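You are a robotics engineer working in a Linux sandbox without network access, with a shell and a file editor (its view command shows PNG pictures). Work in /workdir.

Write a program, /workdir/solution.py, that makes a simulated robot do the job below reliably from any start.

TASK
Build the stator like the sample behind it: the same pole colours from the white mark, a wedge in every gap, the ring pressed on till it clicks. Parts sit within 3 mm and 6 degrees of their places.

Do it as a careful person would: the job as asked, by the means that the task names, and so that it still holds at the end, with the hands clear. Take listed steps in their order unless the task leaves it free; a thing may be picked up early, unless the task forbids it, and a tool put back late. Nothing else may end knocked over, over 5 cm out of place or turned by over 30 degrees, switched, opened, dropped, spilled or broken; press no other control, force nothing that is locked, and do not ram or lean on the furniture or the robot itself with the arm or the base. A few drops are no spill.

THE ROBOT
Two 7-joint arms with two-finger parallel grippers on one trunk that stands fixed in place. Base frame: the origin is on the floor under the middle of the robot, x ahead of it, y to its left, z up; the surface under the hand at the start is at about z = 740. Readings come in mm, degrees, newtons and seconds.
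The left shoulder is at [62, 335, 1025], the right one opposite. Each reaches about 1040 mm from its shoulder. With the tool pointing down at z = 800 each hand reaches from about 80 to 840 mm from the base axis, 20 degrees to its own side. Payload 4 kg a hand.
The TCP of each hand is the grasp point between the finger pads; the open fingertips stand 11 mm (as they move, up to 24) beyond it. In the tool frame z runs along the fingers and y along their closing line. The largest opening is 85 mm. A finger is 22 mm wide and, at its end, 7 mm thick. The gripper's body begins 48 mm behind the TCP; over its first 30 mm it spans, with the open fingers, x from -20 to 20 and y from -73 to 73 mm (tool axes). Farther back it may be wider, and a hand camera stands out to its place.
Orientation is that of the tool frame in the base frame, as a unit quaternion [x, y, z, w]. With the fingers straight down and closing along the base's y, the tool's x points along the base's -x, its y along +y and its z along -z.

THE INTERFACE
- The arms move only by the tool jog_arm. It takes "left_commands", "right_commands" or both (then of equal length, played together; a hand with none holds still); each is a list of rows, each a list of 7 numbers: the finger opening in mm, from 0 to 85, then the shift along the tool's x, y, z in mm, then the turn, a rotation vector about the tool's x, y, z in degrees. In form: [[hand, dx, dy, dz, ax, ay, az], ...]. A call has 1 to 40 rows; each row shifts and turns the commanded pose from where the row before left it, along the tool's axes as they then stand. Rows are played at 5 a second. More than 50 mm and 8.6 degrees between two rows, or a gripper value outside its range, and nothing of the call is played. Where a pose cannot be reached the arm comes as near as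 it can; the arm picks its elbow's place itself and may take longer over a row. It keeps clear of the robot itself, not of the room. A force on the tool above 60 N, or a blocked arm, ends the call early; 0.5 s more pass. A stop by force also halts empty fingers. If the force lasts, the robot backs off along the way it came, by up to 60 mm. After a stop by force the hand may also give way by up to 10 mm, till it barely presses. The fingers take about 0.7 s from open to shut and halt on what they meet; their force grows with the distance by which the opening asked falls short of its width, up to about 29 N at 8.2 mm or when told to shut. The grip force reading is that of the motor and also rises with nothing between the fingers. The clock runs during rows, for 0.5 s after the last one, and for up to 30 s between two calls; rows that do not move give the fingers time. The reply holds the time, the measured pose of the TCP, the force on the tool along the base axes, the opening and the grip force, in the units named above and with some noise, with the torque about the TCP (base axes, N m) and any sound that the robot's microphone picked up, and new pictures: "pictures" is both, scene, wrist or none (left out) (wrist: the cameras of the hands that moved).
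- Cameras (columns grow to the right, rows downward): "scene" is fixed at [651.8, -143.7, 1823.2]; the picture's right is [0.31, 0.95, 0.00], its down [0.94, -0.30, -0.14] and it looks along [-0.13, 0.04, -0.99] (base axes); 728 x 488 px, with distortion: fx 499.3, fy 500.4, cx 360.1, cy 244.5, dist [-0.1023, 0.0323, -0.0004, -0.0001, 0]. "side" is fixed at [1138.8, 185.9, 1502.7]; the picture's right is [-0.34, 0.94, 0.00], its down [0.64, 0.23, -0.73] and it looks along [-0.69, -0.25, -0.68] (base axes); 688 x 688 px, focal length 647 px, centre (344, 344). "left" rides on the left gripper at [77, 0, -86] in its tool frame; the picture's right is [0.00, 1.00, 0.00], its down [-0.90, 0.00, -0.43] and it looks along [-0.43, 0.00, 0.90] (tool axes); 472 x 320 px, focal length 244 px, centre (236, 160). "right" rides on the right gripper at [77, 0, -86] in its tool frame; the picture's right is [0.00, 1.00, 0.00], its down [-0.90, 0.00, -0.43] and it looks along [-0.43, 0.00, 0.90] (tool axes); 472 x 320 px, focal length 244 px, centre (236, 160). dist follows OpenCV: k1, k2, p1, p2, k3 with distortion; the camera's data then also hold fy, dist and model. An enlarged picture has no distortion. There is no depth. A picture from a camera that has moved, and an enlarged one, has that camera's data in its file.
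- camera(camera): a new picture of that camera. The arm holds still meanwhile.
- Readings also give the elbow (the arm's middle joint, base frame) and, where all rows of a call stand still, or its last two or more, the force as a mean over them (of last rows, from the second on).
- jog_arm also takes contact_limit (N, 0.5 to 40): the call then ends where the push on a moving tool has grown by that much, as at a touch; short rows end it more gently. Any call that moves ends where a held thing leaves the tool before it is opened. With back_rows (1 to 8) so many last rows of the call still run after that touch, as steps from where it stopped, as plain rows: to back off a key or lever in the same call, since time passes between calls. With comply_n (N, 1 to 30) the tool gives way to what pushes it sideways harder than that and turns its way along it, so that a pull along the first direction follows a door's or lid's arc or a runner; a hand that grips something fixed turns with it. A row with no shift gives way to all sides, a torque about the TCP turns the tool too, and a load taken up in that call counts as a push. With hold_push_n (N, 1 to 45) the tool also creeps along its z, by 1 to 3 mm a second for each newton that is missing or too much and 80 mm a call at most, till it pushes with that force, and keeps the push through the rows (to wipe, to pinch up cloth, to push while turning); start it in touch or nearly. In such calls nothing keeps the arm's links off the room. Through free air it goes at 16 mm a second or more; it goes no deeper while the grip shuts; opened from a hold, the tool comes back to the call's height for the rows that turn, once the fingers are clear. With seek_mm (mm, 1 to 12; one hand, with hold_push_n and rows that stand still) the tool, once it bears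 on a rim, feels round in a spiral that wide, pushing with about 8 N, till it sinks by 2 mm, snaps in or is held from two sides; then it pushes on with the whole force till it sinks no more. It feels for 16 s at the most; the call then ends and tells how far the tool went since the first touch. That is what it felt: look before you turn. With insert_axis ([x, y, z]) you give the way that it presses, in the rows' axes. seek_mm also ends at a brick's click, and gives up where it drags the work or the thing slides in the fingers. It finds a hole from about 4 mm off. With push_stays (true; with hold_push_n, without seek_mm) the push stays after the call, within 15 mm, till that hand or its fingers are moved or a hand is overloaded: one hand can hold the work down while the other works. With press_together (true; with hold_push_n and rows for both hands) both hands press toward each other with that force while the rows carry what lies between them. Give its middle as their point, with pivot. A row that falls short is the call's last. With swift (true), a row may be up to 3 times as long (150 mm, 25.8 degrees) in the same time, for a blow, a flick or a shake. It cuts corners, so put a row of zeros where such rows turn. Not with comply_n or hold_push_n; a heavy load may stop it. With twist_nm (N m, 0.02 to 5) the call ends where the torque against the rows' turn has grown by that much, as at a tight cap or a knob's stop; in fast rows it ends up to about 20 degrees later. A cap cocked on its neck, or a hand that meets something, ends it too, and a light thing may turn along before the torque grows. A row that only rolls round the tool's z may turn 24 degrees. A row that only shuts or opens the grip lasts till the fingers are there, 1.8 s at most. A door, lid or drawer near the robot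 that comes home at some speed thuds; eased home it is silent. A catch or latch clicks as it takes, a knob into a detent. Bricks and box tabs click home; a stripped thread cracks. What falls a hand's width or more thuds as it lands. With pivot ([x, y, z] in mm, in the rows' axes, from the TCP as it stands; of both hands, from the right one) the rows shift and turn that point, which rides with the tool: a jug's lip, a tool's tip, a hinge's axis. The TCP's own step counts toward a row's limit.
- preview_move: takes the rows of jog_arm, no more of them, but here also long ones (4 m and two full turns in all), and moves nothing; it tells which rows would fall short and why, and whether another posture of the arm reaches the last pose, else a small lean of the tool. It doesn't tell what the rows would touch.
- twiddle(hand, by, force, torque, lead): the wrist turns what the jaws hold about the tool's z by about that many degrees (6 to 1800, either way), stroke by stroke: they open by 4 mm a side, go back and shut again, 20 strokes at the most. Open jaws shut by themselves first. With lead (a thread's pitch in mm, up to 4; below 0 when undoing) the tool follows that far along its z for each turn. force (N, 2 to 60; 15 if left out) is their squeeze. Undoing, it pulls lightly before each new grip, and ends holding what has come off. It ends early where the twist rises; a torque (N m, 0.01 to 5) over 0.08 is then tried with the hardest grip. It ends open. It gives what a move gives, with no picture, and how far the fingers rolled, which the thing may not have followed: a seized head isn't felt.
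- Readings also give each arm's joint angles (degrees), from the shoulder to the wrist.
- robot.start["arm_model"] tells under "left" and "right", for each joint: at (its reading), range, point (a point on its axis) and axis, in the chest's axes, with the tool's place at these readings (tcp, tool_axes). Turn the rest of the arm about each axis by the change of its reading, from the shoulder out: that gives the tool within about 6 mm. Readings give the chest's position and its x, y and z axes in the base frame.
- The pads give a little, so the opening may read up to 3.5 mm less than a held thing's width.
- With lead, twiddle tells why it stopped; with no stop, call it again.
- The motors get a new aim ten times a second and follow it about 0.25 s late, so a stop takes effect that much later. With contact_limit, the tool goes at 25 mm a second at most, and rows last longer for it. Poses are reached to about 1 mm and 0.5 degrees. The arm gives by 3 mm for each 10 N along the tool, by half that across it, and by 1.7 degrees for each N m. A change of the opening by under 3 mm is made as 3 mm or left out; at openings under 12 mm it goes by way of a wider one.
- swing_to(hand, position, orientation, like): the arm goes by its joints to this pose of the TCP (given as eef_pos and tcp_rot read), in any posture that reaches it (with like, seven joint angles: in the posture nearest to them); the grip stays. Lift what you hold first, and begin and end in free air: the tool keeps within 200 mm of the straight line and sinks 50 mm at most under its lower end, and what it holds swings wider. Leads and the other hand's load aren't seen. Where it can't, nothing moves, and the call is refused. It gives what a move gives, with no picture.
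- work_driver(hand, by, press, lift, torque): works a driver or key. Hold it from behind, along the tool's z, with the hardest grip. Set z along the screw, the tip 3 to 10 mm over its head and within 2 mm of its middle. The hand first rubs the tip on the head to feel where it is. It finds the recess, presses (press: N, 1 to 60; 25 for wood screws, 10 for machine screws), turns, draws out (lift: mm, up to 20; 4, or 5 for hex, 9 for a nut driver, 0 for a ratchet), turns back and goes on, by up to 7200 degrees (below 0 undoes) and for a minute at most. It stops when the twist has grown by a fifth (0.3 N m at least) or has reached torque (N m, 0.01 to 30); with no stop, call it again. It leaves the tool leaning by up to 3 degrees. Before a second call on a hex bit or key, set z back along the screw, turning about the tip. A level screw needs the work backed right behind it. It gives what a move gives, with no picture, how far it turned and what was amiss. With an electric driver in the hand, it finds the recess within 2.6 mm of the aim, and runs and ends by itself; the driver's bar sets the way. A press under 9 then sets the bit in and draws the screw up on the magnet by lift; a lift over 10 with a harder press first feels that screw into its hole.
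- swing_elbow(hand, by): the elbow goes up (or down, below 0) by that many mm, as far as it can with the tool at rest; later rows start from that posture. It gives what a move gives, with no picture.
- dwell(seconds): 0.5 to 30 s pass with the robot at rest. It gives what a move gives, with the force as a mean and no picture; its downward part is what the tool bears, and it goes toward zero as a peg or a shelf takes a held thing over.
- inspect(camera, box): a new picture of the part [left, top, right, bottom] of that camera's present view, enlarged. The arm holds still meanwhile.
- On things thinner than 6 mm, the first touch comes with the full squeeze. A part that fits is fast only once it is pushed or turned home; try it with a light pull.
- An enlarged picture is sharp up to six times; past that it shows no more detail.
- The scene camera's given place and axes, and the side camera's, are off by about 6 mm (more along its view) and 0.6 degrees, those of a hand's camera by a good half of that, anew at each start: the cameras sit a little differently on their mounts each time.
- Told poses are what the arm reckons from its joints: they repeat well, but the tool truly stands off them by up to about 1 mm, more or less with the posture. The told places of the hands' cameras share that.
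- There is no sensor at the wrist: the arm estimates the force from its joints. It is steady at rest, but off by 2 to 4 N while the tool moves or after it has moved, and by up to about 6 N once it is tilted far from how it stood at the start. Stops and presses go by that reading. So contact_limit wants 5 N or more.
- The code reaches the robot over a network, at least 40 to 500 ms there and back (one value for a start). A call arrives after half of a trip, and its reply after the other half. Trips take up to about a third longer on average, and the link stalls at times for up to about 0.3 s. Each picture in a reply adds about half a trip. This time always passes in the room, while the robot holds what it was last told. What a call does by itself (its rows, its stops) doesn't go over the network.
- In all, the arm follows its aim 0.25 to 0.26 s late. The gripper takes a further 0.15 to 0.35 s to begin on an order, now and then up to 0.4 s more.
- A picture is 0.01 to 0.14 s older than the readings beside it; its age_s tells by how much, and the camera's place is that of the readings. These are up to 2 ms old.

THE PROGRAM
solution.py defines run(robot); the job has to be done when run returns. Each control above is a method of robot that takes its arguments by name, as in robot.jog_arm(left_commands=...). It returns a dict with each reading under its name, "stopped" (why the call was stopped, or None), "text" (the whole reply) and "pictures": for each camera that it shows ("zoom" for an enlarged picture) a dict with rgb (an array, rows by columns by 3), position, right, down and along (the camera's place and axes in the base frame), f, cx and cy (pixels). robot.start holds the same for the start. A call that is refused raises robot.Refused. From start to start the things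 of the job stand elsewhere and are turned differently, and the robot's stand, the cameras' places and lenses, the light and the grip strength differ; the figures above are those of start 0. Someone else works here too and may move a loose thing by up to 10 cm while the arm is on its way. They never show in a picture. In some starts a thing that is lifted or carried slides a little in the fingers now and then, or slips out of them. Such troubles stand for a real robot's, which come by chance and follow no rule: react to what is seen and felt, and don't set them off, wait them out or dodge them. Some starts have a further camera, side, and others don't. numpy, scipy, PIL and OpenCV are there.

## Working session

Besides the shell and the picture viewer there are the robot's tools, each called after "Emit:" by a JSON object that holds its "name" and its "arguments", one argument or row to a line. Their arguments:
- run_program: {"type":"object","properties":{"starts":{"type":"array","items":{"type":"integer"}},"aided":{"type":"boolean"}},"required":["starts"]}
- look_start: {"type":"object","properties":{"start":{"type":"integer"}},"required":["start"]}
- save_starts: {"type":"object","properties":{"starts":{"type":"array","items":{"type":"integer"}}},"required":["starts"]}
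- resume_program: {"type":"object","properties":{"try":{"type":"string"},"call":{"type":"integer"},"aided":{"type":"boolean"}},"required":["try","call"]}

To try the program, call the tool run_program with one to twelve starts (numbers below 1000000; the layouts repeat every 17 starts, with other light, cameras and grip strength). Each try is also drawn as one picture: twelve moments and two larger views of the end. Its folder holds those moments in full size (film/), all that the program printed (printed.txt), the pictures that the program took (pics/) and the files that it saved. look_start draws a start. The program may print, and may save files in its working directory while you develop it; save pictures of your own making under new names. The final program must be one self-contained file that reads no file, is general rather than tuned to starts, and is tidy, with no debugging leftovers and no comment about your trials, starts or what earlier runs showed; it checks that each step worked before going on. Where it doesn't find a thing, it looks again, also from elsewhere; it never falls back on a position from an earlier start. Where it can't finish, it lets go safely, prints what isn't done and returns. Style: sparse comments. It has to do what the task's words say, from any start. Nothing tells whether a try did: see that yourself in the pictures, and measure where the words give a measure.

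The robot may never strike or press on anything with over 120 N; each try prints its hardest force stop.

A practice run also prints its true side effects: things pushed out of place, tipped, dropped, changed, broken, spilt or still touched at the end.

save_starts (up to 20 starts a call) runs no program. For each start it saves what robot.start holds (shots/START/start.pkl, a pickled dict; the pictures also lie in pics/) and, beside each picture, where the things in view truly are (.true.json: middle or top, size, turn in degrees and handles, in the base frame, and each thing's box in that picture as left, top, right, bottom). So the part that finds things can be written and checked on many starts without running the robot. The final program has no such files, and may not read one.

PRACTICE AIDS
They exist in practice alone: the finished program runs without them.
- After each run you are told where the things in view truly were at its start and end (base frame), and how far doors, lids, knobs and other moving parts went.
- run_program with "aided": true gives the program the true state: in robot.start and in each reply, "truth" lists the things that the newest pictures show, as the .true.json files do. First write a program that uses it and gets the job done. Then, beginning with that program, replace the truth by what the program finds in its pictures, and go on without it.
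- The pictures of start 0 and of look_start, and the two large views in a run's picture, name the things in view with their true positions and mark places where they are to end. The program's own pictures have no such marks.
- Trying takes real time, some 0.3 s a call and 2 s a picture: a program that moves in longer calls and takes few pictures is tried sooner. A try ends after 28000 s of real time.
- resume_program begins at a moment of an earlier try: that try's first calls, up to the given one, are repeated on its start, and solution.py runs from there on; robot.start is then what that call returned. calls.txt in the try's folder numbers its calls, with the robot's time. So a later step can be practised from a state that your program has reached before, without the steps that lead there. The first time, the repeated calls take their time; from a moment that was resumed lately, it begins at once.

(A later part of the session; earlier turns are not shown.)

```bash
cd /workdir && sed -n 1,300p src/e_job.py
```

```text
# ---------------------------------------------------------------- the job

class Load:
    """A part in a hand: its pose in the tool frame, and where it can be stood down."""

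    def __init__(self, kind, grip, hold, stand):
        self.kind, self.shape, self.grip, self.hold, self.stand = kind, shape_of(kind), grip, hold, stand


class Job:
    def __init__(self, robot):
        self.robot = robot
        self.arms = [Arm(robot, 'left'), Arm(robot, 'right')]
        self.busy = list(self.arms)       # arms that are not parked
        self.housing = {}                 # its frame as each arm reckons it, x towards the mark
        self.centre = None
        self.sample = None
        self.offset = np.zeros(2)         # from the scene camera's places to the hands'
        self.floor = TABLE_Z
        self.loose = []                   # (kind, place) on the table
        self.failed = []                  # (kind, place, arm) where a part could not be taken
        self.empty = []                   # (kind, place) where there proved to be none
        self.stray = None                 # the kind of a part that may have fallen into the housing
        self.spots = []                   # places where something was seen to stand
        self.todo = None                  # (kind, seat in the housing's frame)
        self.seated = []
        self.locked = False

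    # ---- getting about

    def posts(self, shrink=0):
        """The sample and the loose parts, as (x, y, radius, top)."""
        posts = []
        if self.sample is not None:
            posts += [(*self.sample, 88, self.floor + 93)]
            posts += [(*(self.sample + heading(a)[:2] * 115), 42, self.floor + 165) for a in range(-75, 76, 15)]
        for kind, place in self.loose:
            if kind == 'ring':
                posts += [(*(place + p[:2]), 12 - shrink, self.floor + TAB_TOP) for p in circle(TAB_R, 0, 15)]
            else:
                posts += [(*place, (15 if kind == 'wedge' else 23) - shrink, self.floor + height_of(kind))]
        return posts

    def built(self, H):
        return [(shape_of(kind), H @ seat) for kind, seat in self.seated]

    def bodies(self, arm):
        H = self.housing[arm]
        return [(HOUSING, H), (BASE, H)] + self.built(H)

    def travel(self, arm, T, opening=None, rest=2):
        """Goes up, across and down to T, with hand and load above everything on the table."""
        if arm not in self.busy:
            self.busy.append(arm)
        points = np.vstack([hand_points(arm.width), carry(arm.load.hold, arm.load.shape.corners)]) if arm.load else hand_points(85)
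        posts, low = self.posts(), min(T[2, 3], arm.aim[2, 3])
        for z in np.arange(low, low + 300, 12):
            way = [arm.reachable(at_height(pose, max(z, pose[2, 3]))) for pose in (arm.aim, T)]
            poses = [pose for _, pose, _ in arm.rows(way[1:], 25, 10, way[0])]
            if all(clearance(carry(pose, points), posts, SAFE_Z) > 8 for pose in poses + way[:1]):
                break
        if gap(way[0], arm.aim)[0] > 3 and opening not in (None, arm.opening):
            self.must(arm, arm.move(way[0], step=30))
        self.must(arm, arm.move(*way, T, opening=opening, step=32 if arm.load else 45, turn=6.5 if arm.load else 8, rest=rest))
        if rest and gap(arm.pose, T)[0] > 2.5:
            print('   off', show(inv(T) @ arm.pose))  #D
            arm.resync()
            self.must(arm, arm.move(T, step=15, rest=rest))

    def must(self, arm, went):
        self.check_load(arm)
        if not went:
            print('   stop', said(arm))  #D
            raise Trouble('the %s arm stopped on its way' % arm.side)

    def check_load(self, arm):
        if arm.load and arm.width < arm.load.grip.width - 5:
            print('   lost', said(arm), arm.width, (arm.pose - self.picked)[:3, 3], arm.reply['time_s'], arm.heard)  #D
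            self.stray, arm.load = arm.load.kind, None
            raise Trouble('the %s slipped out of the fingers' % name(self.stray))

    def park(self, arm):
        self.travel(arm, arm.home, rest=0)
        arm.unwind()
        self.busy.remove(arm)

    def view_from(self, arms, target, distance, side=None, slant=30, twist=None):
        """Takes the hand camera that suits best to a view of the target; returns its arm."""
        options = []
        for arm in arms:
            for cost, T, eye_side, eye_slant in viewpoints(arm, np.array(target, float), distance, self.posts()):
                cost = 0.3 * cost + (0 if slant is None else (eye_slant - slant) / 8) ** 2
                cost += (0 if side is None else wrap(eye_side - side) / 20) ** 2
                cost += abs(arm.wound(T) - arm.yaw) / 200 if twist is None else ((arm.twist(T) - twist) / 15) ** 2
                options.append((cost, arm, T))
        for _, arm, T in sorted(options, key=first)[:12]:
            self.clear_for(arm)
            if arm.can(T):
                self.travel(arm, T, opening=85)
                return arm
        raise Trouble('no hand camera can be brought to look at %d, %d' % (target[0], target[1]))

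    def clear_for(self, arm):
        for other in self.busy[:]:
            if other is not arm:
                self.park(other)

    # ---- looking

    def overviews(self):
        """Views of the table from above, from the scene camera and then from the hands, each with its offset."""
        self.clear_for(None)
        yield Overview(self.robot.camera(camera='scene')['pictures']['scene']), self.offset
        for y in (120, 380):
            for arm in self.arms:
                self.view_from([arm], (620, y * arm.sign, self.floor), 430, slant=15)
                yield Overview(self.robot.camera(camera=arm.side)['pictures'][arm.side]), np.zeros(2)

    def find_stators(self):
        for seen, offset in self.overviews():
            if self.centre is None:
                self.centre = seen.housing()
            if self.centre is not None and (place := seen.sample_stator(self.centre[:2, 3] - offset)) is not None:
                self.sample = place + offset
                return
        raise Trouble('the %s is not to be seen' % ('housing' if self.centre is None else 'sample'))

    def survey(self, thorough=False):
        """Finds the loose parts."""
        found = []
        for seen, offset in itertools.islice(self.overviews(), None if thorough else 1):
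            stators = self.centre[:2, 3] - offset, self.sample - offset
            spots = [(kind, p + offset) for kind in COLOURS + ('wedge', 'ring') for p in seen.parts(kind, *stators)]
            found += [(kind, p) for kind, p in spots if all(k != kind or apart(p, q) > 30 for k, q in found)]
        self.loose = found
        print('survey', self.offset.round(), self.sample.round(), [(k[0], *p.round().astype(int).tolist()) for k, p in self.loose])  #D

    def align_scene(self):
        """Measures how far the scene camera's places lie off those of the hands."""
        seen, _ = next(self.overviews())
        self.offset = (self.centre - seek(HOUSING, seen.view, [self.centre], 36))[:2, 3]
        self.find_stators()

    def calibrate(self, arm):
        """Measures the housing from several sides, and with it how the hand camera sits."""
        rim, views = carry(self.centre, circle(HOUSING_R, 0)), []
        for twists in ((120, 40, -40, -120), (-80, 0, 80)):
            for twist in twists:
                self.view_from([arm], self.centre[:3, 3], 225, slant=None, twist=twist * -arm.sign)
                views.append(arm.look(rim, 40))
            for view in views:
                view.T = view.told
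            T, share, mount = find_housing(views, self.centre)
            print(arm.side, 'housing', show(T), round(share, 2), 'mount', show(mount))  #D
            if share > 0.6:
                draw(views[0], [(HOUSING, T)], 'cal')  #D
                arm.mount, self.housing[arm] = mount, T
                self.centre, self.floor = T, T[2, 3] - RIM
                return
        raise Trouble('the housing could not be measured')

    def find_housing_mark(self):
        for side in (180, 120, 240, 60, 300, 0):
            arm = self.view_from(self.arms, self.centre[:3, 3] - 15 * UP, 250, side, 48)
            H = self.housing[arm]
            view = arm.look(carry(H, circle(HOUSING_R, -15)), 20)
            angle = find_mark(view, H[:2, 3], H[2, 3], yaw_of(H) + np.arange(0, 360, 60))
            print('mark', angle); draw(view, [(HOUSING, H)], 'mark')  #D
            if angle is not None:
                self.housing = {a: T @ spin(angle - yaw_of(H)) for a, T in self.housing.items()}
                return
        raise Trouble("the housing's white mark was not found")

    def read_sample(self):
        """The sample's pole colours, anticlockwise from its white mark."""
        rim = self.floor + RIM
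        for side in (180, 135, 225, 160, 200, 90, 270):
            arm = self.view_from(self.arms, (*self.sample, rim - 10), 290, side, 43)
            view = arm.look(circle(RING_OUT, rim - 10) + (*self.sample, 0), 45)
            ring, share = find_ring(view, self.sample, 40, rim - RING_SEAT, tabs=False)
            mark = find_mark(view, ring[:2, 3], rim, np.arange(0, 360, 1.0))
            print('sample', show(ring), round(share, 2), mark); draw(view, [(RING, ring)], 'sample')  #D
            if share > 0.4 and mark is not None:
                amounts = pole_colours(view, ring[:2, 3], rim, mark + np.arange(0, 360, 60))
                print(amounts.astype(float).round(2).tolist())  #D
                second, most = np.sort(amounts, 1)[:, 1:].T
                if (most > 0.2).all() and (most > 2 * second).all():
                    self.sample = ring[:2, 3]
                    return [COLOURS[i] for i in amounts.argmax(1)]
        raise Trouble('the sample could not be read')

    def locate_ring(self, arm, place):
        target = np.array([*place, self.floor + 10])
        self.view_from([arm], target, 250, slant=28)
        view = arm.look(circle(RING_OUT, 0) + target, 35)
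        P, merit = find_ring(view, place, 30, self.floor)
        print('  locate ring', show(P), round(merit, 2), error(arm, 'ring', P)); draw(view, [(RING, P)], 'ring')  #D
        return P if merit > 0.6 else None

    def locate(self, arm, kind, place):
        """The pose of the part near the place, from as many looks of the hand camera as it takes to be sure."""
        shape, inside = shape_of(kind), bool(apart(place, self.centre[:2, 3]) < 20)
        if kind == 'ring' and not inside and (P := self.locate_ring(arm, place)) is not None:
            return P
        target = np.array([*place, self.floor + (55 if inside else 28)])
        radius = (100 if kind == 'ring' else 65) if inside else 26
        alike = [T for (k, _), (_, T) in zip(self.seated, self.built(self.housing[arm])) if k == kind]
        views, side = [], None
        for n in range(4):
            self.view_from([arm], target, 170 + 1.5 * max(shape.radius, radius) - 30, side, 18 if inside else 38)
            views.append(arm.look(target + circle(radius + shape.radius - 30, 0, 45), 36))
            if apart(target, self.centre[:2, 3]) < 210:
                views[-1].screens += self.bodies(arm)
            P, merit, lead = find_part(views, kind, target, radius, self.floor + PLATE_H * inside, alike)
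            print('  locate', kind, P is not None and show(P), round(merit, 2), round(lead, 2), P is not None and error(arm, kind, P)); draw(views[-1], [(shape, P)] * (P is not None), 'find')  #D
            if merit < 0.4:
                return None
            sure, side = merit > 0.7 and lead > 0.04 and (n > 0 or upright(P) and not inside), bearing(views[-1].eye - target) + 100
            if kind == 'ring':
                P = turn_ring(views[-1], P)[0]
            if shape is POLE:
                evidence = sum(tail_evidence(view, P) for view in views)
                print('    tail', round(evidence, 2))  #D
                if evidence < 0:
                    P = fit_resting(shape, P @ spin(180), views, [1, 0.6, 0.4])[0]
                if upright(P) and abs(evidence) < 0.45:
                    sure, side = False, side + wrap(yaw_of(P) - side, 180)
            if sure:
                return P
            target, radius = shape.centre(P), 26
        return P if merit > 0.62 else None

    # ---- handling

    def plan(self, arm, kind, P, ways, goals, seating=False):
        """The best of the grips that takes the part from P to one of the goals, and that goal; None if there is none."""
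        tried = sum(k == kind and apart(p, shape_of(kind).centre(P)) < 45 for k, p, _ in self.failed)
        posts, bodies, options = self.posts(5 * max(tried - 1, 0)), self.bodies(arm), []
        for grip in ways:
            T = P @ grip.T
            cost = grip.cost + (arm.strain(T) + arm.strain(raised(T, 95))) / 2
            if cost < np.inf and (cost := cost + crowding(T, grip.opening, posts, bodies, self.floor)) < np.inf:
                for goal in goals:
                    if (strain := arm.strain(goal @ grip.T)) < np.inf:
                        options.append((cost + (strain + arm.strain(raised(goal @ grip.T, 85))) / 2, grip, goal))
        options = [(cost + crowding(goal @ grip.T, grip.opening, posts, bodies * (not seating), self.floor), grip, goal)
                   for cost, grip, goal in sorted(options, key=first)[:600]]
        refused = []
        for cost, grip, goal in sorted(options, key=first):
            if cost == np.inf or len(refused) == 10:
                break
            if refused.count(grip) < 2:
                self.clear_for(arm)
                if arm.can(raised(P @ grip.T, 95), P @ grip.T, raised(P @ grip.T, 95), raised(goal @ grip.T, 85), goal @ grip.T):
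                    print('  plan', arm.side, round(cost, 1), 'w', round(grip.width, 1), 'tilt', round(tilt_of(P @ grip.T)), round(tilt_of(goal @ grip.T)), 'twist', round(arm.twist(P @ grip.T)), round(arm.twist(goal @ grip.T)), 'goal', goal[:3, 3].round(), round(tilt_of(goal)))  #D
                    return grip, goal
                refused.append(grip)
        print('  no plan', arm.side, len(ways), len(options), len(refused))  #D
        return None

    def pick(self, arm, kind, P, grip):
        shape, across = shape_of(kind), (P @ grip.T)[:3, 1]
        back = unit(UP - across * across[2])
        self.travel(arm, shifted(P @ grip.T, 42 * back), opening=grip.opening)
        view = arm.look(carry(P, shape.corners), 15)
        if apart(P[:2, 3], self.centre[:2, 3]) < 210:
            view.screens += self.bodies(arm)
        P, share = fit_resting(shape, P, [view], [2, 1.2, 0.8, 0.5, 0.4])
        cover = 1.0 if kind == 'ring' else Stencil(view, kind, shape.centre(P)).overlap(P)
        print('  hover', show(P), round(share, 2), round(cover, 2), error(arm, kind, P)); draw(view, [(shape, P)], 'hover')  #D
        if share < 0.4 or cover < 0.5 or share + cover < 1.15:
            raise Trouble('the %s is no longer where it was seen' % name(kind))
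        T = P @ grip.T
        went = arm.move(shifted(T, 28 * back), T, step=8, contact_limit=8, rest=1)
        self.must(arm, went or gap(arm.pose, T)[0] < 4)
        width = arm.grip(0, 4)
        print('  grip', went, width, arm.force, show(inv(T) @ arm.pose), arm.reply['time_s'])  #D
        if abs(width - grip.width) > 3.5:
            arm.release(grip.opening)
            raise Trouble('the grip on the %s is not right' % name(kind))
        arm.load = Load(kind, grip, inv(arm.pose) @ P, P)
        self.picked = arm.pose  #D

    def measure(self, arm):
        """Finds how the load sits in the hand; returns the housing's pose in the same picture."""
        load, H = arm.load, self.housing[arm]
        P = arm.pose @ load.hold
        view = arm.look(carry(P, load.shape.corners), 28)
        print('  predicted', error(arm, load.kind, P), arm.reply['time_s'])  #D
        P, merit = find_held(view, load.kind, P, arm.pose, [H @ seat for kind, seat in self.seated if kind == load.kind])
        screens = [(load.shape, P)] + self.built(H)
        seen, share, _ = fit(HOUSING, H, [view], [1, 1, 0.7, 0.1, 0.1, 0.3], [1, 0.6, 0.4], screens=screens)
        print('  measure', show(inv(arm.pose @ load.hold) @ P), round(merit, 2), 'H', show(inv(H) @ seen), round(share, 2), arm.width, arm.force, error(arm, load.kind, P)); draw(view, [(HOUSING, seen)] + screens, 'held')  #D
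        if merit < (0.4 if load.kind == 'ring' else 0.65):
            raise Trouble('it is unclear how the %s sits in the fingers' % name(load.kind))
        load.hold = inv(arm.pose) @ P
        return seen if share > 0.6 else H
```

```bash
cd /workdir && sed -n 300,600p src/e_job.py
```

```text
    def insert(self, arm, seat):
        """Lowers the load into its seat as far as the fingers can go, and lets go."""
        load = arm.load
        inward, over, engaged = {'wedge': (0.3, 15.5, 46), 'ring': (0, 1, 4.5)}.get(load.kind, (0.4, 2, 28))
        for limit, x, y in ((15, 0, 0), (20, 0, 0), (20, 0.9, 1), (20, 0.9, -1), (20, -0.8, 0)):
            for _ in range(3):
                self.travel(arm, at_height(self.housing[arm] @ seat, SAFE_Z + 10) @ inv(load.hold))
                before, H = load.hold, self.measure(arm)
                if max(gap(before, load.hold)) < 4:
                    break
            goal = H @ seat @ frame((x - inward, y, 0))
            lowest = carry(goal @ inv(load.hold), hand_points(arm.width))[:, 2].min()
            stop = max(2, H[2, 3] + over - lowest)
            went = arm.move(at_height(goal, SAFE_Z + 2) @ inv(load.hold), raised(goal, stop) @ inv(load.hold), step=5, contact_limit=limit, rest=1)
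            print('  down', went, round(stop, 1), show(inv(goal) @ arm.pose @ load.hold), arm.force, arm.width)  #D
            self.check_load(arm)
            if (arm.pose @ load.hold)[2, 3] - goal[2, 3] < max(engaged, stop + 2.5):
                arm.release(load.grip.width + 10)
                return
            self.must(arm, arm.move(raised(arm.aim, 15), step=5))
        raise Trouble('the %s does not go in' % name(load.kind))

    def standing_out(self, arm, kind, seat):
        """How far the part stands over its seat; None if it is not seen there."""
        shape, H = shape_of(kind), self.housing[arm]
        view = arm.look(carry(H @ seat, shape.corners), 15)
        screens = [(HOUSING, H)] + self.built(H)
        results = []
        for height in range(0, 45, 4):
            P, share, _ = fit(shape, raised(H @ seat, height), [view], [0.7, 0.7, 3, 1, 1, 1], [2, 1.2, 0.8, 0.5], screens=screens)
            results.append((share, P))
            if share > 0.8:
                break
        share, P = max(results, key=first)
        print('  seated', show(inv(H @ seat) @ P), round(share, 2), len(results), error(arm, kind, P), said(arm)); draw(view, [(shape, P)] + screens, 'seated')  #D
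        return (P - H @ seat)[2, 3] if share > 0.5 and apart(P[:2, 3], (H @ seat)[:2, 3]) < 2.5 else None

    def settle(self, arm, kind, seat):
        """Checks that the part is home, and pushes it down with the shut fingers if it hangs."""
        top, T = carry(self.housing[arm] @ seat, UP * height_of(kind)), arm.aim
        T = shifted(T, top - carry(T, UP * fingertip(0)) + UP * 11 * np.sin(np.radians(tilt_of(T))))
        for push in (10, 20, 30, None):
            height = self.standing_out(arm, kind, seat)
            if height is None:
                self.view_from([arm], top, 190, slant=20)
                height = self.standing_out(arm, kind, seat)
            if height is not None and height < (4 if kind == 'ring' else 2.3):
                return
            if height is None or push is None or kind == 'ring':
                break
            self.travel(arm, raised(T, max(height + 15, 35)), opening=0)
            arm.move(raised(T, 0.5), step=4, contact_limit=push)
            print('  pushed', push, (arm.pose - T)[:3, 3], arm.force)  #D
            arm.rise(30)
            arm.grip(40)
        self.stray = kind
        raise Trouble('the %s is not in its seat' % name(kind))

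    def press_poses(self, arm):
        """Poses for the shut fingers on the ring's tab on the arm's side, the best first."""
        H = self.housing[arm]
        outward = H[:3, 1] * np.sign(H[1, 1]) * arm.sign
        tab = H[:3, 3] + outward * TAB_R + UP * (TAB_TOP - RING_SEAT)
        options = []
        for direction in (bearing(outward), bearing(arm.shoulder - tab)):
            for lean in range(0, 31, 6):
                for yaw in range(-30, 31, 15):
                    T = frame(tab, heading(direction + 90) * lean) @ tool((0, 0, 0), bearing(-outward) + yaw)
                    T = raised(T @ frame((0, 0, -fingertip(0))), 7 * np.sin(np.radians(lean)))
                    room = ((carry(T, hand_points(0)) - H[:3, 3]) @ outward).min()
                    options.append((arm.strain(raised(T, 30)) + (max(0, 35 - room) / 5) ** 2, T))
        return [T for cost, T in sorted(options, key=first)[:8] if cost < np.inf]

    def press(self):
        """Presses both tabs of the ring at once; True if it clicked."""
        for arm in self.arms[::-1]:
            T = next((T for T in self.press_poses(arm) if arm.can(raised(T, 30), raised(T, -3))), None)
            if T is None:
                raise Trouble('the %s hand cannot reach the ring' % arm.side)
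            print('  press', arm.side, round(tilt_of(T)), round(arm.twist(T)))  #D
            self.travel(arm, raised(T, 16), opening=0)
        for arm in self.arms:
            arm.move(raised(arm.aim, -13), step=3, contact_limit=8)
            print('  touch', arm.side, arm.pose[:3, 3], arm.force)  #D
        for push in (22, 35):
            reply = self.robot.jog_arm(**{a.side + '_commands': a.still(10) for a in self.arms}, hold_push_n=push)
            for arm in self.arms:
                arm.read(reply)
                print('  push', push, arm.side, arm.pose[:3, 3], arm.force, said(arm))  #D
            if self.clicked():
                break
        rows = {a.side + '_commands': [[0.0, *(a.pose[2, :3] * 8), 0, 0, 0]] * 8 + a.still(2) for a in self.arms}
        reply = self.robot.jog_arm(**rows)
        for arm in self.arms:
            arm.read(reply)
            arm.resync()
        return self.clicked()

    def clicked(self):
        return any('snap' in sound or 'click' in sound for arm in self.arms for sound in arm.heard)

    def free_spots(self, kind):
        """Places on the bare table, among the things seen on it, that suit both arms."""
        hull = cv2.convexHull(np.float32(self.spots))
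        posts, found = self.posts() + [(*self.centre[:2, 3], 120, self.floor + RIM)], []
        for x in np.arange(-200, 200, 15.0) + self.centre[0, 3]:
            for y in np.arange(-400, 400, 15.0) + self.centre[1, 3]:
                room = clearance(np.array([[x, y, self.floor + 5]]), posts, -np.inf) - shape_of(kind).radius
                if room > 5 and cv2.pointPolygonTest(hull, (x, y), True) >= 0:
                    far = max(apart((x, y), a.shoulder) for a in self.arms)
                    found.append((max(far, 620) - 3 * min(room, 40), (x, y)))
        spots = []
        for _, place in sorted(found, key=first):
            if len(spots) < 5 and all(apart(place, other) > 55 for other in spots):
                spots.append(place)
        return spots

    def set_down(self, arm):
        load, goal = arm.load, arm.load.stand
        self.travel(arm, raised(goal, SAFE_Z + 10 - TABLE_Z) @ inv(load.hold))
        P = arm.pose @ load.hold
        view = arm.look(carry(P, load.shape.corners), 28)
        P, merit = find_held(view, load.kind, P, arm.pose)
        print('  in hand', show(inv(arm.pose @ load.hold) @ P), round(merit, 2), arm.width, error(arm, load.kind, P)); draw(view, [(load.shape, P)], 'inhand')  #D
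        if merit > 0.6:
            load.hold = inv(arm.pose) @ P
        T = goal @ inv(load.hold)
        self.must(arm, arm.move(raised(T, 22), step=20))
        for limit in (6, 12):
            arm.move(raised(T, -4), step=3, contact_limit=limit, rest=1)
            if arm.pose[2, 3] < T[2, 3] + 4:
                break
        print('  set down', show(inv(goal) @ arm.pose @ load.hold), arm.force, round(merit, 2))  #D
        arm.release(load.grip.opening)
        self.loose.insert(0, (load.kind, load.shape.centre(goal)[:2]))

    def handy_rests(self, kind, spots):
        """Lying poses on the spots from which the part is easily stood up."""
        shape, posts, bodies, found = shape_of(kind), self.posts(), self.bodies(self.arms[0]), []
        for roll in {s * r % 360 for r in rests(kind) for s in (1, -1)}:
            P = shape.placed(lying(roll, 0), (0, 0), self.floor)
            ways = [g for g in free_grips(kind, P, self.floor) if g.cost < 3 and max(tilt_of(g.T), tilt_of(P @ g.T)) < 48]
            goals = [spin(yaw, (*spot, 0)) @ P for spot in spots for yaw in range(0, 360, 30)]
            costs = [min([strain + crowding(goal @ g.T, g.opening, posts, bodies, self.floor) for g in ways for arm in self.arms
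                          if (strain := arm.strain(goal @ g.T) + arm.strain(raised(goal @ g.T, 95))) < 20] + [np.inf]) for goal in goals]
            found += [goal for cost, goal in sorted(zip(costs, goals), key=first)[:24] if cost < min(costs) + 4]
        return found

    def rearrange(self, arm, kind, P):
        """Stands the part on a free spot; failing that, lays it there so that it can be stood up next."""
        shape, spots, ways = shape_of(kind), self.free_spots(kind), free_grips(kind, P, self.floor)
        ends = [np.eye(4)] + [shape.turnover] * (kind != 'ring')
        goals = [shape.placed(spin(yaw) @ end, spot, self.floor) for spot in spots for yaw in range(0, 360, 30) for end in ends]
        for last in (kind == 'ring', True):
            for hand in sorted(self.arms, key=lambda a: a is not arm):
                if way := self.plan(hand, kind, P, ways, goals):
                    self.pick(hand, kind, P, way[0])
                    hand.load.stand = way[1]
                    self.set_down(hand)
                    self.failed += [(kind, self.loose[0][1], hand)] * upright(P)
                    return
            if last:
                raise Trouble('the %s cannot be gripped' % name(kind))
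            goals = self.handy_rests(kind, spots)

    def choose(self, kind, seat):
        """The arm and the loose part that suit the seat best."""
        def count(records, place):
            return [record for record in records if record[0] == kind and apart(record[1], place) < 20]

        options, missing = [], sum(k == kind for k, _ in self.todo)
        places = sorted((p for k, p in self.loose if k == kind), key=lambda p: len(count(self.empty, p)))
        places = [self.centre[:2, 3]] + places * (self.stray != kind)
        for rank, place in enumerate(places):
            for arm in self.arms:
                doubt = 30 * (not 0 < rank <= missing) + 40 * len(count(self.empty, place))
                doubt += sum(32 if hand is arm else 12 for _, _, hand in count(self.failed, place))
                at_seat = min(arm.strain(raised(self.housing[arm] @ seat, 60) @ g.T) for g in seating_grips(kind))
                far = apart(place, arm.shoulder)
                options.append((min(at_seat, 30) + (max(0, far - 640) / 30) ** 2 + far / 1000 + doubt, (arm, place)))
        return min(options, key=first)[1]

    def fill(self, kind):
        """Brings a part to one of the open seats of its kind, or to where it is easier to take."""
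        shape, seats = shape_of(kind), [seat for k, seat in self.todo if k == kind]
        arm, place = self.choose(kind, seats[0])
        print(kind, 'to', round(yaw_of(seats[0])), 'by', arm.side, 'from', place.round(), 't', arm.reply['time_s'])  #D
        self.failed.append((kind, place, arm))
        self.stray, H = None, self.housing[arm]
        P = self.locate(arm, kind, place)
        if P is None:
            self.empty.append(self.failed.pop())
            raise Trouble('no %s is to be seen at %d, %d' % (name(kind), *place))
        if upright(P) and shape.foot(P) < self.floor + 4:
            self.spots.append(shape.centre(P)[:2])
        self.loose = [(k, p) for k, p in self.loose if k != kind or apart(p, shape.centre(P)) > (25 if upright(P) else 45)]
        for seat in seats * upright(P):
            goals = [H @ seat @ spin(a) for a in (0, 180)[:1 + (kind == 'ring')]]
            if not any(apart(P[:2, 3], goal[:2, 3]) < 2.5 and gap(P, goal)[1] < 5 for goal in goals):
                way = self.plan(arm, kind, P, seating_grips(kind), goals, seating=True)
                if way is None:
                    continue
                self.pick(arm, kind, P, way[0])
                self.insert(arm, inv(H) @ way[1])
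            self.settle(arm, kind, seat)
            self.seated.append((kind, seat))
            self.todo = [item for item in self.todo if item[1] is not seat]
            break
        else:
            self.rearrange(arm, kind, P)
        self.failed = [record for record in self.failed if record[1] is not place]

    def recover(self):
        """Stands down what a hand holds and takes both hands out of the way."""
        for _ in range(3):
            try:
                for arm in self.arms:
                    if arm.load:
                        self.set_down(arm)
                return self.clear_for(None)
            except Trouble as trouble:
                print(trouble)
        raise Trouble('the hands cannot be cleared')

    def build(self):
        self.find_stators()
        for arm in self.arms:
            self.calibrate(arm)
        self.align_scene()
        self.survey()
        self.spots = [p for kind, p in self.loose if kind in COLOURS] + list(carry(self.centre, circle(120, 0, 45))[:, :2])
        self.find_housing_mark()
        colours = self.read_sample()
        print(colours)  #D
        self.todo = [(c, spin(60 * k) @ frame((POLE_R, 0, -CORE_TOP))) for k, c in enumerate(colours)]
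        self.todo.sort(key=lambda item: -apart((self.housing[self.arms[0]] @ item[1])[:2, 3], self.arms[0].shoulder))
        self.todo += [('wedge', spin(60 * k + 30) @ frame((WEDGE_R, 0, -CORE_TOP))) for k in range(6)]
        self.todo += [('ring', spin(90, (0, 0, -RING_SEAT)))]
        self.assemble()

    def assemble(self):
        setbacks = 0
        while self.todo:
            self.dump()  #D
            kind, left = self.stray or self.todo[0][0], len(self.todo)
            for arm in self.arms:
                arm.heard = []
            try:
                self.fill(kind)
            except Trouble as trouble:
                print('TROUBLE', trouble, [(a.width, a.heard) for a in self.arms]); out(trouble, round(max(a.reply['time_s'] for a in self.arms)))  #D
                self.recover()
                self.survey(thorough=setbacks % 4 == 3)
                if setbacks % 3 == 2:
                    self.todo.sort(key=lambda item: (item[0] == 'ring', item[0] == 'wedge', item[0] == kind))
            setbacks = 0 if len(self.todo) < left else setbacks + 1
            if setbacks > 14:
                raise Trouble('the %s could not be fitted' % name(kind))
        print('heard', [a.heard for a in self.arms])  #D
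        for _ in range(3):
            self.locked = self.locked or self.press()
        out('CLICK', self.locked)  #D
    def dump(self):  #D
        import pickle; pickle.dump(dict({k: getattr(self, k) for k in ('floor', 'offset', 'seated', 'todo', 'sample', 'loose', 'spots', 'centre')}, housing={a.side: self.housing[a] for a in self.arms}, mount={a.side: a.mount for a in self.arms}), open('state%d.pkl' % len(self.seated), 'wb'))  #D


def name(kind):
    return kind + ' pole' if kind in COLOURS else kind


def run(robot):
    job = Job(robot)
    try:
        job.build()
    except Trouble as trouble:
        out('STOPPED', trouble)  #D
    try:
        job.recover()
    except Trouble as trouble:
        out('STOPPED', trouble)  #D
```

```bash
cd /workdir && ls runs | tail -30 && grep -n "TROUBLE" runs/021_start17/log.txt | head -50; echo; sed -n '/^wedge to/,$p' runs/021_start17/log.txt | cut -c1-220 | head -90
```

```text
015_start14
016_start14
017_start14
017_start3
017_start4
017_start5
018_start10
018_start11
018_start12
018_start14
018_start15
018_start16
018_start17
018_start5
018_start6
018_start7
018_start8
018_start9
019_start14
019_start16
019_start5
020_start9
021_start11
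021_start15
021_start16
021_start17
021_start3
021_start5
021_start6
021_start7
71:TROUBLE no yellow pole is to be seen at 504, -12 [(34.9, []), (85.3, [])]
136:TROUBLE no hand camera can be brought to look at 432, -369 [(34.9, []), (85.3, [])]
145:TROUBLE no hand camera can be brought to look at 430, -368 [(34.9, []), (85.3, [])]
154:TROUBLE no hand camera can be brought to look at 430, -369 [(34.9, []), (85.3, [])]
168:TROUBLE it is unclear how the wedge sits in the fingers [(34.9, []), (22.7, [])]
181:TROUBLE no hand camera can be brought to look at 498, -284 [(85.0, []), (85.3, [])]
198:TROUBLE it is unclear how the wedge sits in the fingers [(85.0, []), (22.7, [])]
241:TROUBLE no hand camera can be brought to look at 549, -187 [(36.4, []), (85.3, [])]
253:TROUBLE the wedge is no longer where it was seen [(36.4, []), (38.2, [])]
262:TROUBLE no hand camera can be brought to look at 393, -509 [(36.4, []), (85.3, [])]
271:TROUBLE no hand camera can be brought to look at 430, -370 [(36.4, []), (85.3, [])]
280:TROUBLE no hand camera can be brought to look at 426, -370 [(85.3, []), (85.3, [])]
304:TROUBLE no hand camera can be brought to look at 546, -171 [(85.3, []), (33.5, [])]
307:TROUBLE no hand camera can be brought to look at 384, -385 [(85.3, []), (33.5, [])]
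310:TROUBLE no hand camera can be brought to look at 431, -362 [(85.3, []), (33.5, [])]
319:TROUBLE no hand camera can be brought to look at 393, -508 [(85.3, []), (85.3, [])]
324:TROUBLE no wedge is to be seen at 482, -217 [(85.3, []), (85.3, [])]
333:TROUBLE no hand camera can be brought to look at 540, -192 [(85.3, []), (85.3, [])]
345:TROUBLE the wedge is no longer where it was seen [(85.3, []), (38.2, [])]
354:TROUBLE no hand camera can be brought to look at 427, -370 [(85.3, []), (85.3, [])]
359:TROUBLE no wedge is to be seen at 537, -255 [(85.3, []), (85.3, [])]
368:TROUBLE no hand camera can be brought to look at 541, -181 [(85.3, []), (85.3, [])]
371:TROUBLE no hand camera can be brought to look at 384, -385 [(85.3, []), (85.3, [])]
374:TROUBLE no hand camera can be brought to look at 431, -362 [(85.3, []), (85.3, [])]
383:TROUBLE the wedge is no longer where it was seen [(85.3, []), (38.5, [])]
412:TROUBLE no wedge is to be seen at 554, -170 [(85.3, []), (85.3, [])]
421:TROUBLE the wedge is no longer where it was seen [(85.3, []), (38.2, [])]
430:TROUBLE no hand camera can be brought to look at 430, -369 [(85.3, []), (85.3, [])]
433:TROUBLE no hand camera can be brought to look at 384, -385 [(85.3, []), (85.3, [])]
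438:TROUBLE no wedge is to be seen at 482, -217 [(85.3, []), (85.3, [])]
441:TROUBLE no hand camera can be brought to look at 431, -362 [(85.3, []), (85.3, [])]
456:TROUBLE no wedge is to be seen at 554, -170 [(85.3, []), (85.3, [])]
468:TROUBLE no hand camera can be brought to look at 429, -370 [(85.3, []), (85.3, [])]
474:TROUBLE no wedge is to be seen at 532, -252 [(85.3, []), (85.3, [])]
483:TROUBLE no hand camera can be brought to look at 429, -369 [(85.3, []), (85.3, [])]
486:TROUBLE no hand camera can be brought to look at 384, -385 [(85.3, []), (85.3, [])]
489:TROUBLE no hand camera can be brought to look at 431, -362 [(85.3, []), (85.3, [])]
493:TROUBLE no hand camera can be brought to look at 457, -340 [(85.3, []), (85.3, [])]
508:TROUBLE no wedge is to be seen at 554, -170 [(85.3, []), (85.3, [])]
520:TROUBLE the wedge is no longer where it was seen [(85.3, []), (38.2, [])]

wedge to 30 by right from [ 386. -382.] t 233.6
    found [(0.7, 0), (0.68, 0), (0.63, 0), (0.62, 0), (0.66, 0), (0.68, 0), (0.54, 0)]
  locate wedge [397.72, -378.02, 739.73, 0.0, 0.0, 68.61] 0.7 0.02 ERR [14.7, 4.0, -0.3] 162 tilt 0
      -> 31 find
    found [(0.66, 2), (0.56, 8), (0.55, 5), (0.62, 2), (0.57, 6), (0.53, 19), (0.49, 55)]
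  locate wedge [383.11, -381.74, 739.81, -0.0, 0.01, -93.26] 0.66 0.09 ERR [0.1, 0.3, -0.2] -0 tilt 0
      -> 32 find
   off [1.15, -2.22, -1.34, 0.1, 0.06, -0.41]
    found [(0.49, 2), (0.52, 9), (0.54, 12), (0.46, 86), (0.51, 10), (0.48, 89), (0.47, 87)]
  locate wedge [425.71, -372.07, 711.47, -8.66, 8.63, -17.94] 0.54 0.02 ERR [2.1, 1.2, -29.1] -10 tilt 0
      -> 33 find
TROUBLE no hand camera can be brought to look at 432, -369 [(34.9, []), (85.3, [])]
survey [  4. -20.] [783. -87.] [('w', 416, -305), ('w', 504, -282), ('w', 494, -470), ('w', 396, -500), ('w', 432, -365), ('w', 386, -382), ('r', 694, -388)]
wedge to 30 by right from [ 416. -305.] t 349.8
    found [(0.69, 0), (0.64, 0), (0.66, 0), (0.61, 0), (0.56, 0), (0.67, 0), (0.52, 90)]
  locate wedge [429.43, -303.08, 739.76, -0.01, -0.0, -33.95] 0.69 0.04 ERR [15.4, 3.9, -0.2] 52 tilt 0
      -> 34 find
    found [(0.65, 12), (0.63, 11), (0.68, 9), (0.68, 10), (0.62, 11), (0.64, 9), (0.63, 1)]
  locate wedge [428.26, -372.53, 727.96, -9.77, -1.8, -8.37] 0.68 0.0 ERR [-0.2, 1.9, -12.4] 1 tilt 0
      -> 35 find
TROUBLE no hand camera can be brought to look at 430, -368 [(34.9, []), (85.3, [])]
survey [  4. -20.] [783. -87.] [('w', 416, -305), ('w', 504, -282), ('w', 494, -470), ('w', 396, -500), ('w', 432, -365), ('w', 384, -385), ('r', 694, -388)]
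wedge to 30 by right from [ 432. -365.] t 372.1
    found [(0.69, 0), (0.69, 0), (0.68, 0), (0.66, 0), (0.62, 0), (0.66, 0), (0.6, 0)]
  locate wedge [444.53, -371.1, 739.6, 0.0, 0.0, 52.04] 0.69 0.0 ERR [16.5, -1.1, -0.4] 61 tilt 0
      -> 36 find
    found [(0.61, 7), (0.62, 4), (0.64, 11), (0.63, 4), (0.67, 1), (0.63, 2), (0.61, 12)]
  locate wedge [427.69, -369.32, 722.73, -0.75, 0.47, -14.98] 0.67 0.03 ERR [-0.1, 1.0, -17.3] -6 tilt 0
      -> 37 find
TROUBLE no hand camera can be brought to look at 430, -369 [(34.9, []), (85.3, [])]
survey [  4. -20.] [783. -87.] [('w', 416, -305), ('w', 504, -282), ('w', 494, -470), ('w', 396, -500), ('w', 432, -365), ('w', 386, -382), ('r', 694, -388)]
wedge to 30 by right from [ 396. -500.] t 392.9
    found [(0.69, 0), (0.78, 0), (0.74, 0), (0.72, 0), (0.83, 0), (0.64, 90), (0.71, 0)]
  locate wedge [395.43, -505.31, 739.8, -0.0, 0.0, 164.81] 0.83 0.09 ERR [-0.6, 0.7, -0.2] 1 tilt 0
      -> 38 find
  plan right 0.0 w 23.2 tilt 0 0 twist 26 28 goal [ 508. -197.  754.] 0
  hover [395.49, -505.5, 739.67, -0.01, 0.01, 164.87] 0.92 0.8 ERR [-0.5, 0.5, -0.3] 1 tilt 0
      -> 39 hover
  grip True 22.7 [0.2 0.4 1.5] [-0.55, -0.07, 2.12, 0.18, -0.44, 0.39] 410.4
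  predicted ERR [-0.4, -0.7, -0.8] 1 tilt 0 414.6
    held [(0.59, 0.5, 0.3), (0.31, 21.9, 16.4), (0.25, 24.2, 29.0), (0.49, 3.6, 7.5), (0.21, 32.7, 23.3), (0.3, 29.0, 18.1), (0.3, 29.1, 18.5), (0.2, 29.2, 34.7), (0.38, 11.7, 17.7)]
  measure [-0.25, -0.31, 0.23, -0.32, -0.05, 0.08] 0.59 H [-0.08, 0.0, -0.06, -0.0, -0.0, 0.01] 0.96 22.7 [ 0.4 -0.7  0.3] ERR [-0.3, -0.4, -0.5] 1 tilt 0
      -> 40 held
TROUBLE it is unclear how the wedge sits in the fingers [(34.9, []), (22.7, [])]
    held [(0.5, 0.5, 0.6), (0.36, 8.7, 13.1), (0.36, 8.3, 12.8), (0.4, 6.8, 4.6), (0.11, 18.5, 25.7), (0.41, 5.4, 5.3), (0.34, 10.5, 10.0), (0.03, 19.8, 31.9), (0.44, 4.8, 4.1)]
  in hand [0.31, 0.14, 0.36, 0.56, -0.08, -0.26] 0.5 22.7 ERR [0.2, 0.3, -0.4] 0 tilt 1
      -> 41 inhand
  set down [1.04, 0.09, -0.0, 0.04, -0.11, -0.23] [ 0.1 -0.5  0.8] 0.5
survey [  4. -20.] [783. -87.] [('w', 416, -305), ('w', 504, -282), ('w', 494, -470), ('w', 432, -365), ('w', 394, -498), ('w', 386, -382), ('r', 694, -388), ('r', 472, -198), ('y', 510, -242), ('w', 465, -342)]
wedge to 30 by right from [ 504. -282.] t 472.8
    found [(0.53, 0), (0.56, 0), (0.55, 0), (0.52, 0), (0.53, 0), (0.54, 0), (0.46, 0)]
  locate wedge [504.01, -278.77, 739.81, -0.0, 0.0, -9.62] 0.56 0.01 ERR [4.0, 7.2, -0.2] -86 tilt 0
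      -> 42 find
    found [(0.49, 14), (0.53, 5), (0.52, 18), (0.53, 9), (0.53, 14), (0.49, 12), (0.5, 12)]
  locate wedge [496.63, -288.52, 708.15, -16.05, -12.76, -163.09] 0.53 0.0 ERR [1.0, 2.1, -32.6] 119 tilt 0
      -> 43 find
TROUBLE no hand camera can be brought to look at 498, -284 [(85.0, []), (85.3, [])]
survey [  4. -20.] [783. -87.] [('w', 416, -305), ('w', 504, -282), ('w', 494, -470), ('w', 432, -365), ('w', 394, -498), ('w', 386, -380), ('r', 694, -388)]
wedge to 30 by right from [ 494. -470.] t 495.3
    found [(0.61, 0), (0.61, 0), (0.6, 0), (0.59, 0), (0.65, 0), (0.56, 0), (0.61, 0)]
  locate wedge [496.05, -477.21, 739.97, -0.0, -0.0, 105.81] 0.65 0.03 ERR [0.1, -1.2, -0.0] -116 tilt 0
      -> 44 find
    found [(0.82, 0), (0.64, 0), (0.69, 0), (0.7, 1), (0.6, 18), (0.59, 10), (0.82, 0)]
  locate wedge [495.95, -475.98, 740.04, -0.0, 0.01, -136.48] 0.82 0.13 ERR [-0.0, 0.0, 0.0] 2 tilt 0
      -> 45 find
  plan right 0.0 w 23.2 tilt 0 0 twist 77 28 goal [ 508. -197.  754.] 0
  hover [495.94, -476.06, 740.03, -0.0, 0.01, -137.21] 0.92 0.85 ERR [-0.1, -0.1, 0.0] 1 tilt 0
      -> 46 hover
  grip True 22.7 [1.2 0.  0.8] [0.17, 0.43, 0.38, -0.07, 0.09, -0.22] 520.5
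  predicted ERR [0.4, 0.8, 0.2] 0 tilt 0 524.3
    held [(0.6, 0.4, 0.7), (0.24, 29.9, 27.7), (0.22, 26.7, 32.2), (0.48, 5.6, 10.0), (0.24, 28.9, 26.6), (0.58, 2.3, 2.2), (0.26, 25.4, 23.3), (0.25, 23.8, 29.6), (0.46, 13.0, 14.9)]
  measure [-0.27, -0.02, -0.31, -0.49, 0.46, 0.31] 0.6 H [-0.32, -0.25, -0.16, -0.0, -0.0, 0.01] 0.94 22.7 [ 1.  -0.2 -1.6] ERR [0.5, 0.6, -0.1] 1 tilt 0
      -> 47 held
TROUBLE it is unclear how the wedge sits in the fingers [(85.0, []), (22.7, [])]
    held [(0.86, 0.5, 0.5)]
  in hand [0.13, 0.07, -0.43, -0.45, 0.08, 0.21] 0.86 22.7 ERR [0.4, -0.2, -0.9] -0 tilt 0
      -> 48 inhand
  set down [-1.03, 0.49, -0.51, -0.2, 0.17, 0.21] [ 0.9 -0.3  1.2] 0.86
survey [  4. -20.] [783. -87.] [('w', 416, -305), ('w', 496, -470), ('w', 504, -282), ('w', 432, -365), ('w', 394, -498), ('w', 386, -382), ('r', 694, -388)]
wedge to 30 by left from [ 416. -305.] t 468.1
   off [-0.77, -0.49, 4.26, 0.12, -0.03, -0.23]
    found [(0.81, 0), (0.67, 0), (0.63, 0), (0.63, 0), (0.67, 0), (0.63, 0), (0.75, 0)]
  locate wedge [413.78, -307.25, 739.91, -0.01, -0.0, -84.77] 0.81 0.14 ERR [-0.2, -0.2, -0.1] 1 tilt 0
      -> 49 find
  plan left 1.0 w 23.2 tilt 8 8 twist 23 -61 goal [ 508. -197.  755.] 0
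  hover [413.6, -307.2, 740.09, -0.02, -0.0, -85.84] 0.77 0.83 ERR [-0.4, -0.2, 0.1] 0 tilt 0
      -> 50 hover
  grip True 22.7 [-0.4 -0.9 -0.6] [0.0, -0.19, -0.66, -0.03, 0.05, 0.37] 561.2
  predicted ERR [0.8, 0.4, -0.3] 0 tilt 0 565.1
    held [(0.8, 0.9, 0.9), (0.79, 1.5, 0.9), (0.76, 6.2, 2.3), (0.72, 4.5, 4.4), (0.8, 0.9, 1.1), (0.78, 3.7, 1.0), (0.78, 1.0, 1.1), (0.52, 16.5, 11.1), (0.7, 5.0, 4.7)]
```

```bash
cd /workdir && cat my/ed.py my/lib.py my/mont.py my/t12.py my/t13.py; cat src/exp5.py src/exp4.py
```

```text
def sub(path, old, new, n=1):
    path='/workdir/src/'+path
    s=open(path).read(); assert s.count(old)==n, (path, old, s.count(old)); open(path,'w').write(s.replace(old,new))
import sys, json, pickle, time, glob, os
sys.path.insert(0,'/workdir')
import solution
from solution import *
solution.print=print=out
def load(f):
    d=json.load(open(f+'.json')); d['rgb']=cv2.imread(f+'.png')[:,:,::-1].copy(); return d
def loadpk(f,width=None):
    rgb,ff,c,told,T,scr,items,*tr=pickle.load(open(f,"rb"))
    v=View(dict(rgb=rgb,f=ff,cx=c[0],cy=c[1],position=told[:3,3],right=told[:3,0],down=told[:3,1],along=told[:3,2]))
    v.T=T; v.hand=scr[0]; v.truth=tr[0] if tr else None
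    if width is not None: v.screens=[(hand_shape(width),scr[0])]
    return v,items
os.chdir('/workdir/my')
import sys, cv2, numpy as np
out=sys.argv[1]; cols=int(sys.argv[2]); sc=float(sys.argv[3]); fs=sys.argv[4:]
ims=[cv2.imread(f) for f in fs]
ims=[cv2.resize(i,None,fx=sc,fy=sc,interpolation=cv2.INTER_CUBIC if sc>1 else cv2.INTER_AREA) for i in ims]
H=max(i.shape[0] for i in ims); W=max(i.shape[1] for i in ims)
rows=(len(ims)+cols-1)//cols
m=np.zeros((rows*H,cols*W,3),np.uint8)
for k,(i,f) in enumerate(zip(ims,fs)):
    cv2.putText(i,f.split('/')[-1][:-4],(4,16),0,0.5,(0,255,255),1)
    m[k//cols*H:k//cols*H+i.shape[0],k%cols*W:k%cols*W+i.shape[1]]=i
cv2.imwrite(out,m)
from lib import *
import solution
solution.print=lambda *a:None
rows=[];t0=time.time()
fs=sorted(glob.glob('../runs/018_*/d*_find.pkl'))
for f in fs[int(sys.argv[1])::2]:
    v, items = loadpk(f, 85)
    mid=v.ground(np.array(v.rgb.shape[1::-1])/2, 772)
    tr=[t for t in v.truth['truth'] if ('pole' in t['name'] or 'wedge' in t['name'])]
    if not tr: continue
    t=min(tr,key=lambda t: apart(t['centre'],mid))
    if apart(t['centre'],mid)>30: continue
    kind=t['name'].replace('coil ','').replace(' pole','')
    P,m,lead=find_part([v],kind,np.array([*mid[:2],768]),26,740.5)
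    if P is None: print(f[12:],kind,'NONE',t['centre']); continue
    ev=tail_evidence(v,P) if kind!='wedge' else 1
    if ev<0: P=P@spin(180)
    e=wrap(yaw_of(P)-t['yaw']); d=apart(carry(P,(0,0,30)),t['centre'])
    sure=m>0.7 and lead>0.04 and upright(P) and abs(ev)>=0.45
    bad=abs(e)>6 or d>4 or not upright(P) or t.get('tilt')
    rows.append((sure,bad,m,lead))
    if bad or m<0.7: print(f[12:],kind,'sure' if sure else '-','m %.2f lead %.2f ev %.2f e %.0f d %.1f tilt %.0f'%(m,lead,ev,e,d,tilt_of(P)),'true z',t['centre'][2],t.get('tilt'))
r=np.array(rows,float); print(len(r),'sure',r[:,0].mean(),'sure&bad',(r[:,0]*r[:,1]>0).sum(),'t',(time.time()-t0)/len(r))
from lib import *
import solution
class R:
    class Refused(Exception): pass
    start=pickle.load(open('../shots/6/start.pkl','rb'))
def job_at(folder,n):
    st=pickle.load(open(f'../runs/{folder}/state{n}.pkl','rb'))
    job=Job(R); mount,housing=st.pop('mount'),st.pop('housing')
    for a in job.arms: a.mount=mount[a.side]; job.housing[a]=housing[a.side]; a.can=lambda *t:True
    job.__dict__.update(st); job.busy=[]
    job.pick=lambda *a:(_ for _ in ()).throw(StopIteration)
    return job
if __name__=='__main__':
    job=job_at('018_start6',3)
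    print(job.centre[:3,3].round(), [(k,p.round()) for k,p in job.loose])
    rng=np.random.default_rng(0)
    for kind,place in (('red',(560,260)),('wedge',(560,-330))):
        for roll in rests(kind):
            for yaw in (10,70,130):
                P=shape_of(kind).placed(lying(roll,yaw),place,job.floor)
                keep=job.loose; job.loose=[(k,p) for k,p in keep if apart(p,place)>(130 if k=='ring' else 60)]
                t=time.time(); print(kind,roll,yaw,end=' ')
                try: job.rearrange(job.arms[kind=='wedge'],kind,P)
                except StopIteration: pass
                except Trouble as e: print(e)
                job.loose=keep; print('      %.1fs'%(time.time()-t)) if time.time()-t>2 else 0
    pass


def run(robot):
    job = resumed(robot, '018_start9', 9, 2)
    arm = job.arms[0]
    arm.opening = 0
    start = arm.pose
    out('at', show(arm.pose), arm.force, arm.reply['time_s'])
    down = (-UP @ arm.pose[:3, :3]).tolist()
    arm.jog(arm.still(10), hold_push_n=10, seek_mm=3, insert_axis=down)
    out('seek', (arm.pose - start)[:3, 3].round(1), show(inv(start) @ arm.pose), arm.force, arm.width, arm.reply['time_s'], said(arm))


def run(robot):
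    job = Job(robot)
    for arm in job.arms:
        J = lambda: np.round(arm.reply[arm.side + '_joint angles']).tolist()
        out(arm.side, 'start', J())
        arm.move(arm.home, rest=2)
        out('home', J(), arm.reply[arm.side + '_elbow'])
    for arm in job.arms:
        J = lambda: np.round(arm.reply[arm.side + '_joint angles']).tolist()
        s = arm.sign
        def tests():
            for T in (tool((500, 0, 850), 150 * s), tool((593, -43 * s, 900), 100 * s), tool((450, 100 * s, 820), 60 * s)):
                rows = [[float(v) for v in row] for row, _, _ in arm.rows([T], 300, 45)]
                out('  preview', robot.preview_move(**{arm.side + '_commands': rows})['text'][:330].replace('\n', ' | '))
        q = J()
        if q[1] < 0:
            tests()
            like = [wrap(q[0] + 180), -q[1], wrap(q[2] + 180)] + q[3:]
            try:
                arm.read(robot.swing_to(hand=arm.side, position=arm.pose[:3, 3].tolist(), orientation=Rotation.from_matrix(arm.pose[:3, :3]).as_quat().tolist(), like=[float(v) for v in like]))
                arm.resync()
                out('swung', J(), said(arm), arm.reply['time_s'])
            except robot.Refused as e:
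                out('refused', e)
            tests()
        for T in (tool((500, 0, 950), 150 * s), arm.home, tool((450, 500 * s, 950), 60 * s), arm.home, tool((750, 100 * s, 950), 240 * s), arm.home):
            arm.move(T, rest=1)
            out('  at', T[:3, 3], J())
```

```bash
cd /workdir && python my/mont.py my/m1.jpg 3 0.62 runs/021_start17/d0{31,34,36,40,42,47}_*.jpg
```

```text
(no output)
```

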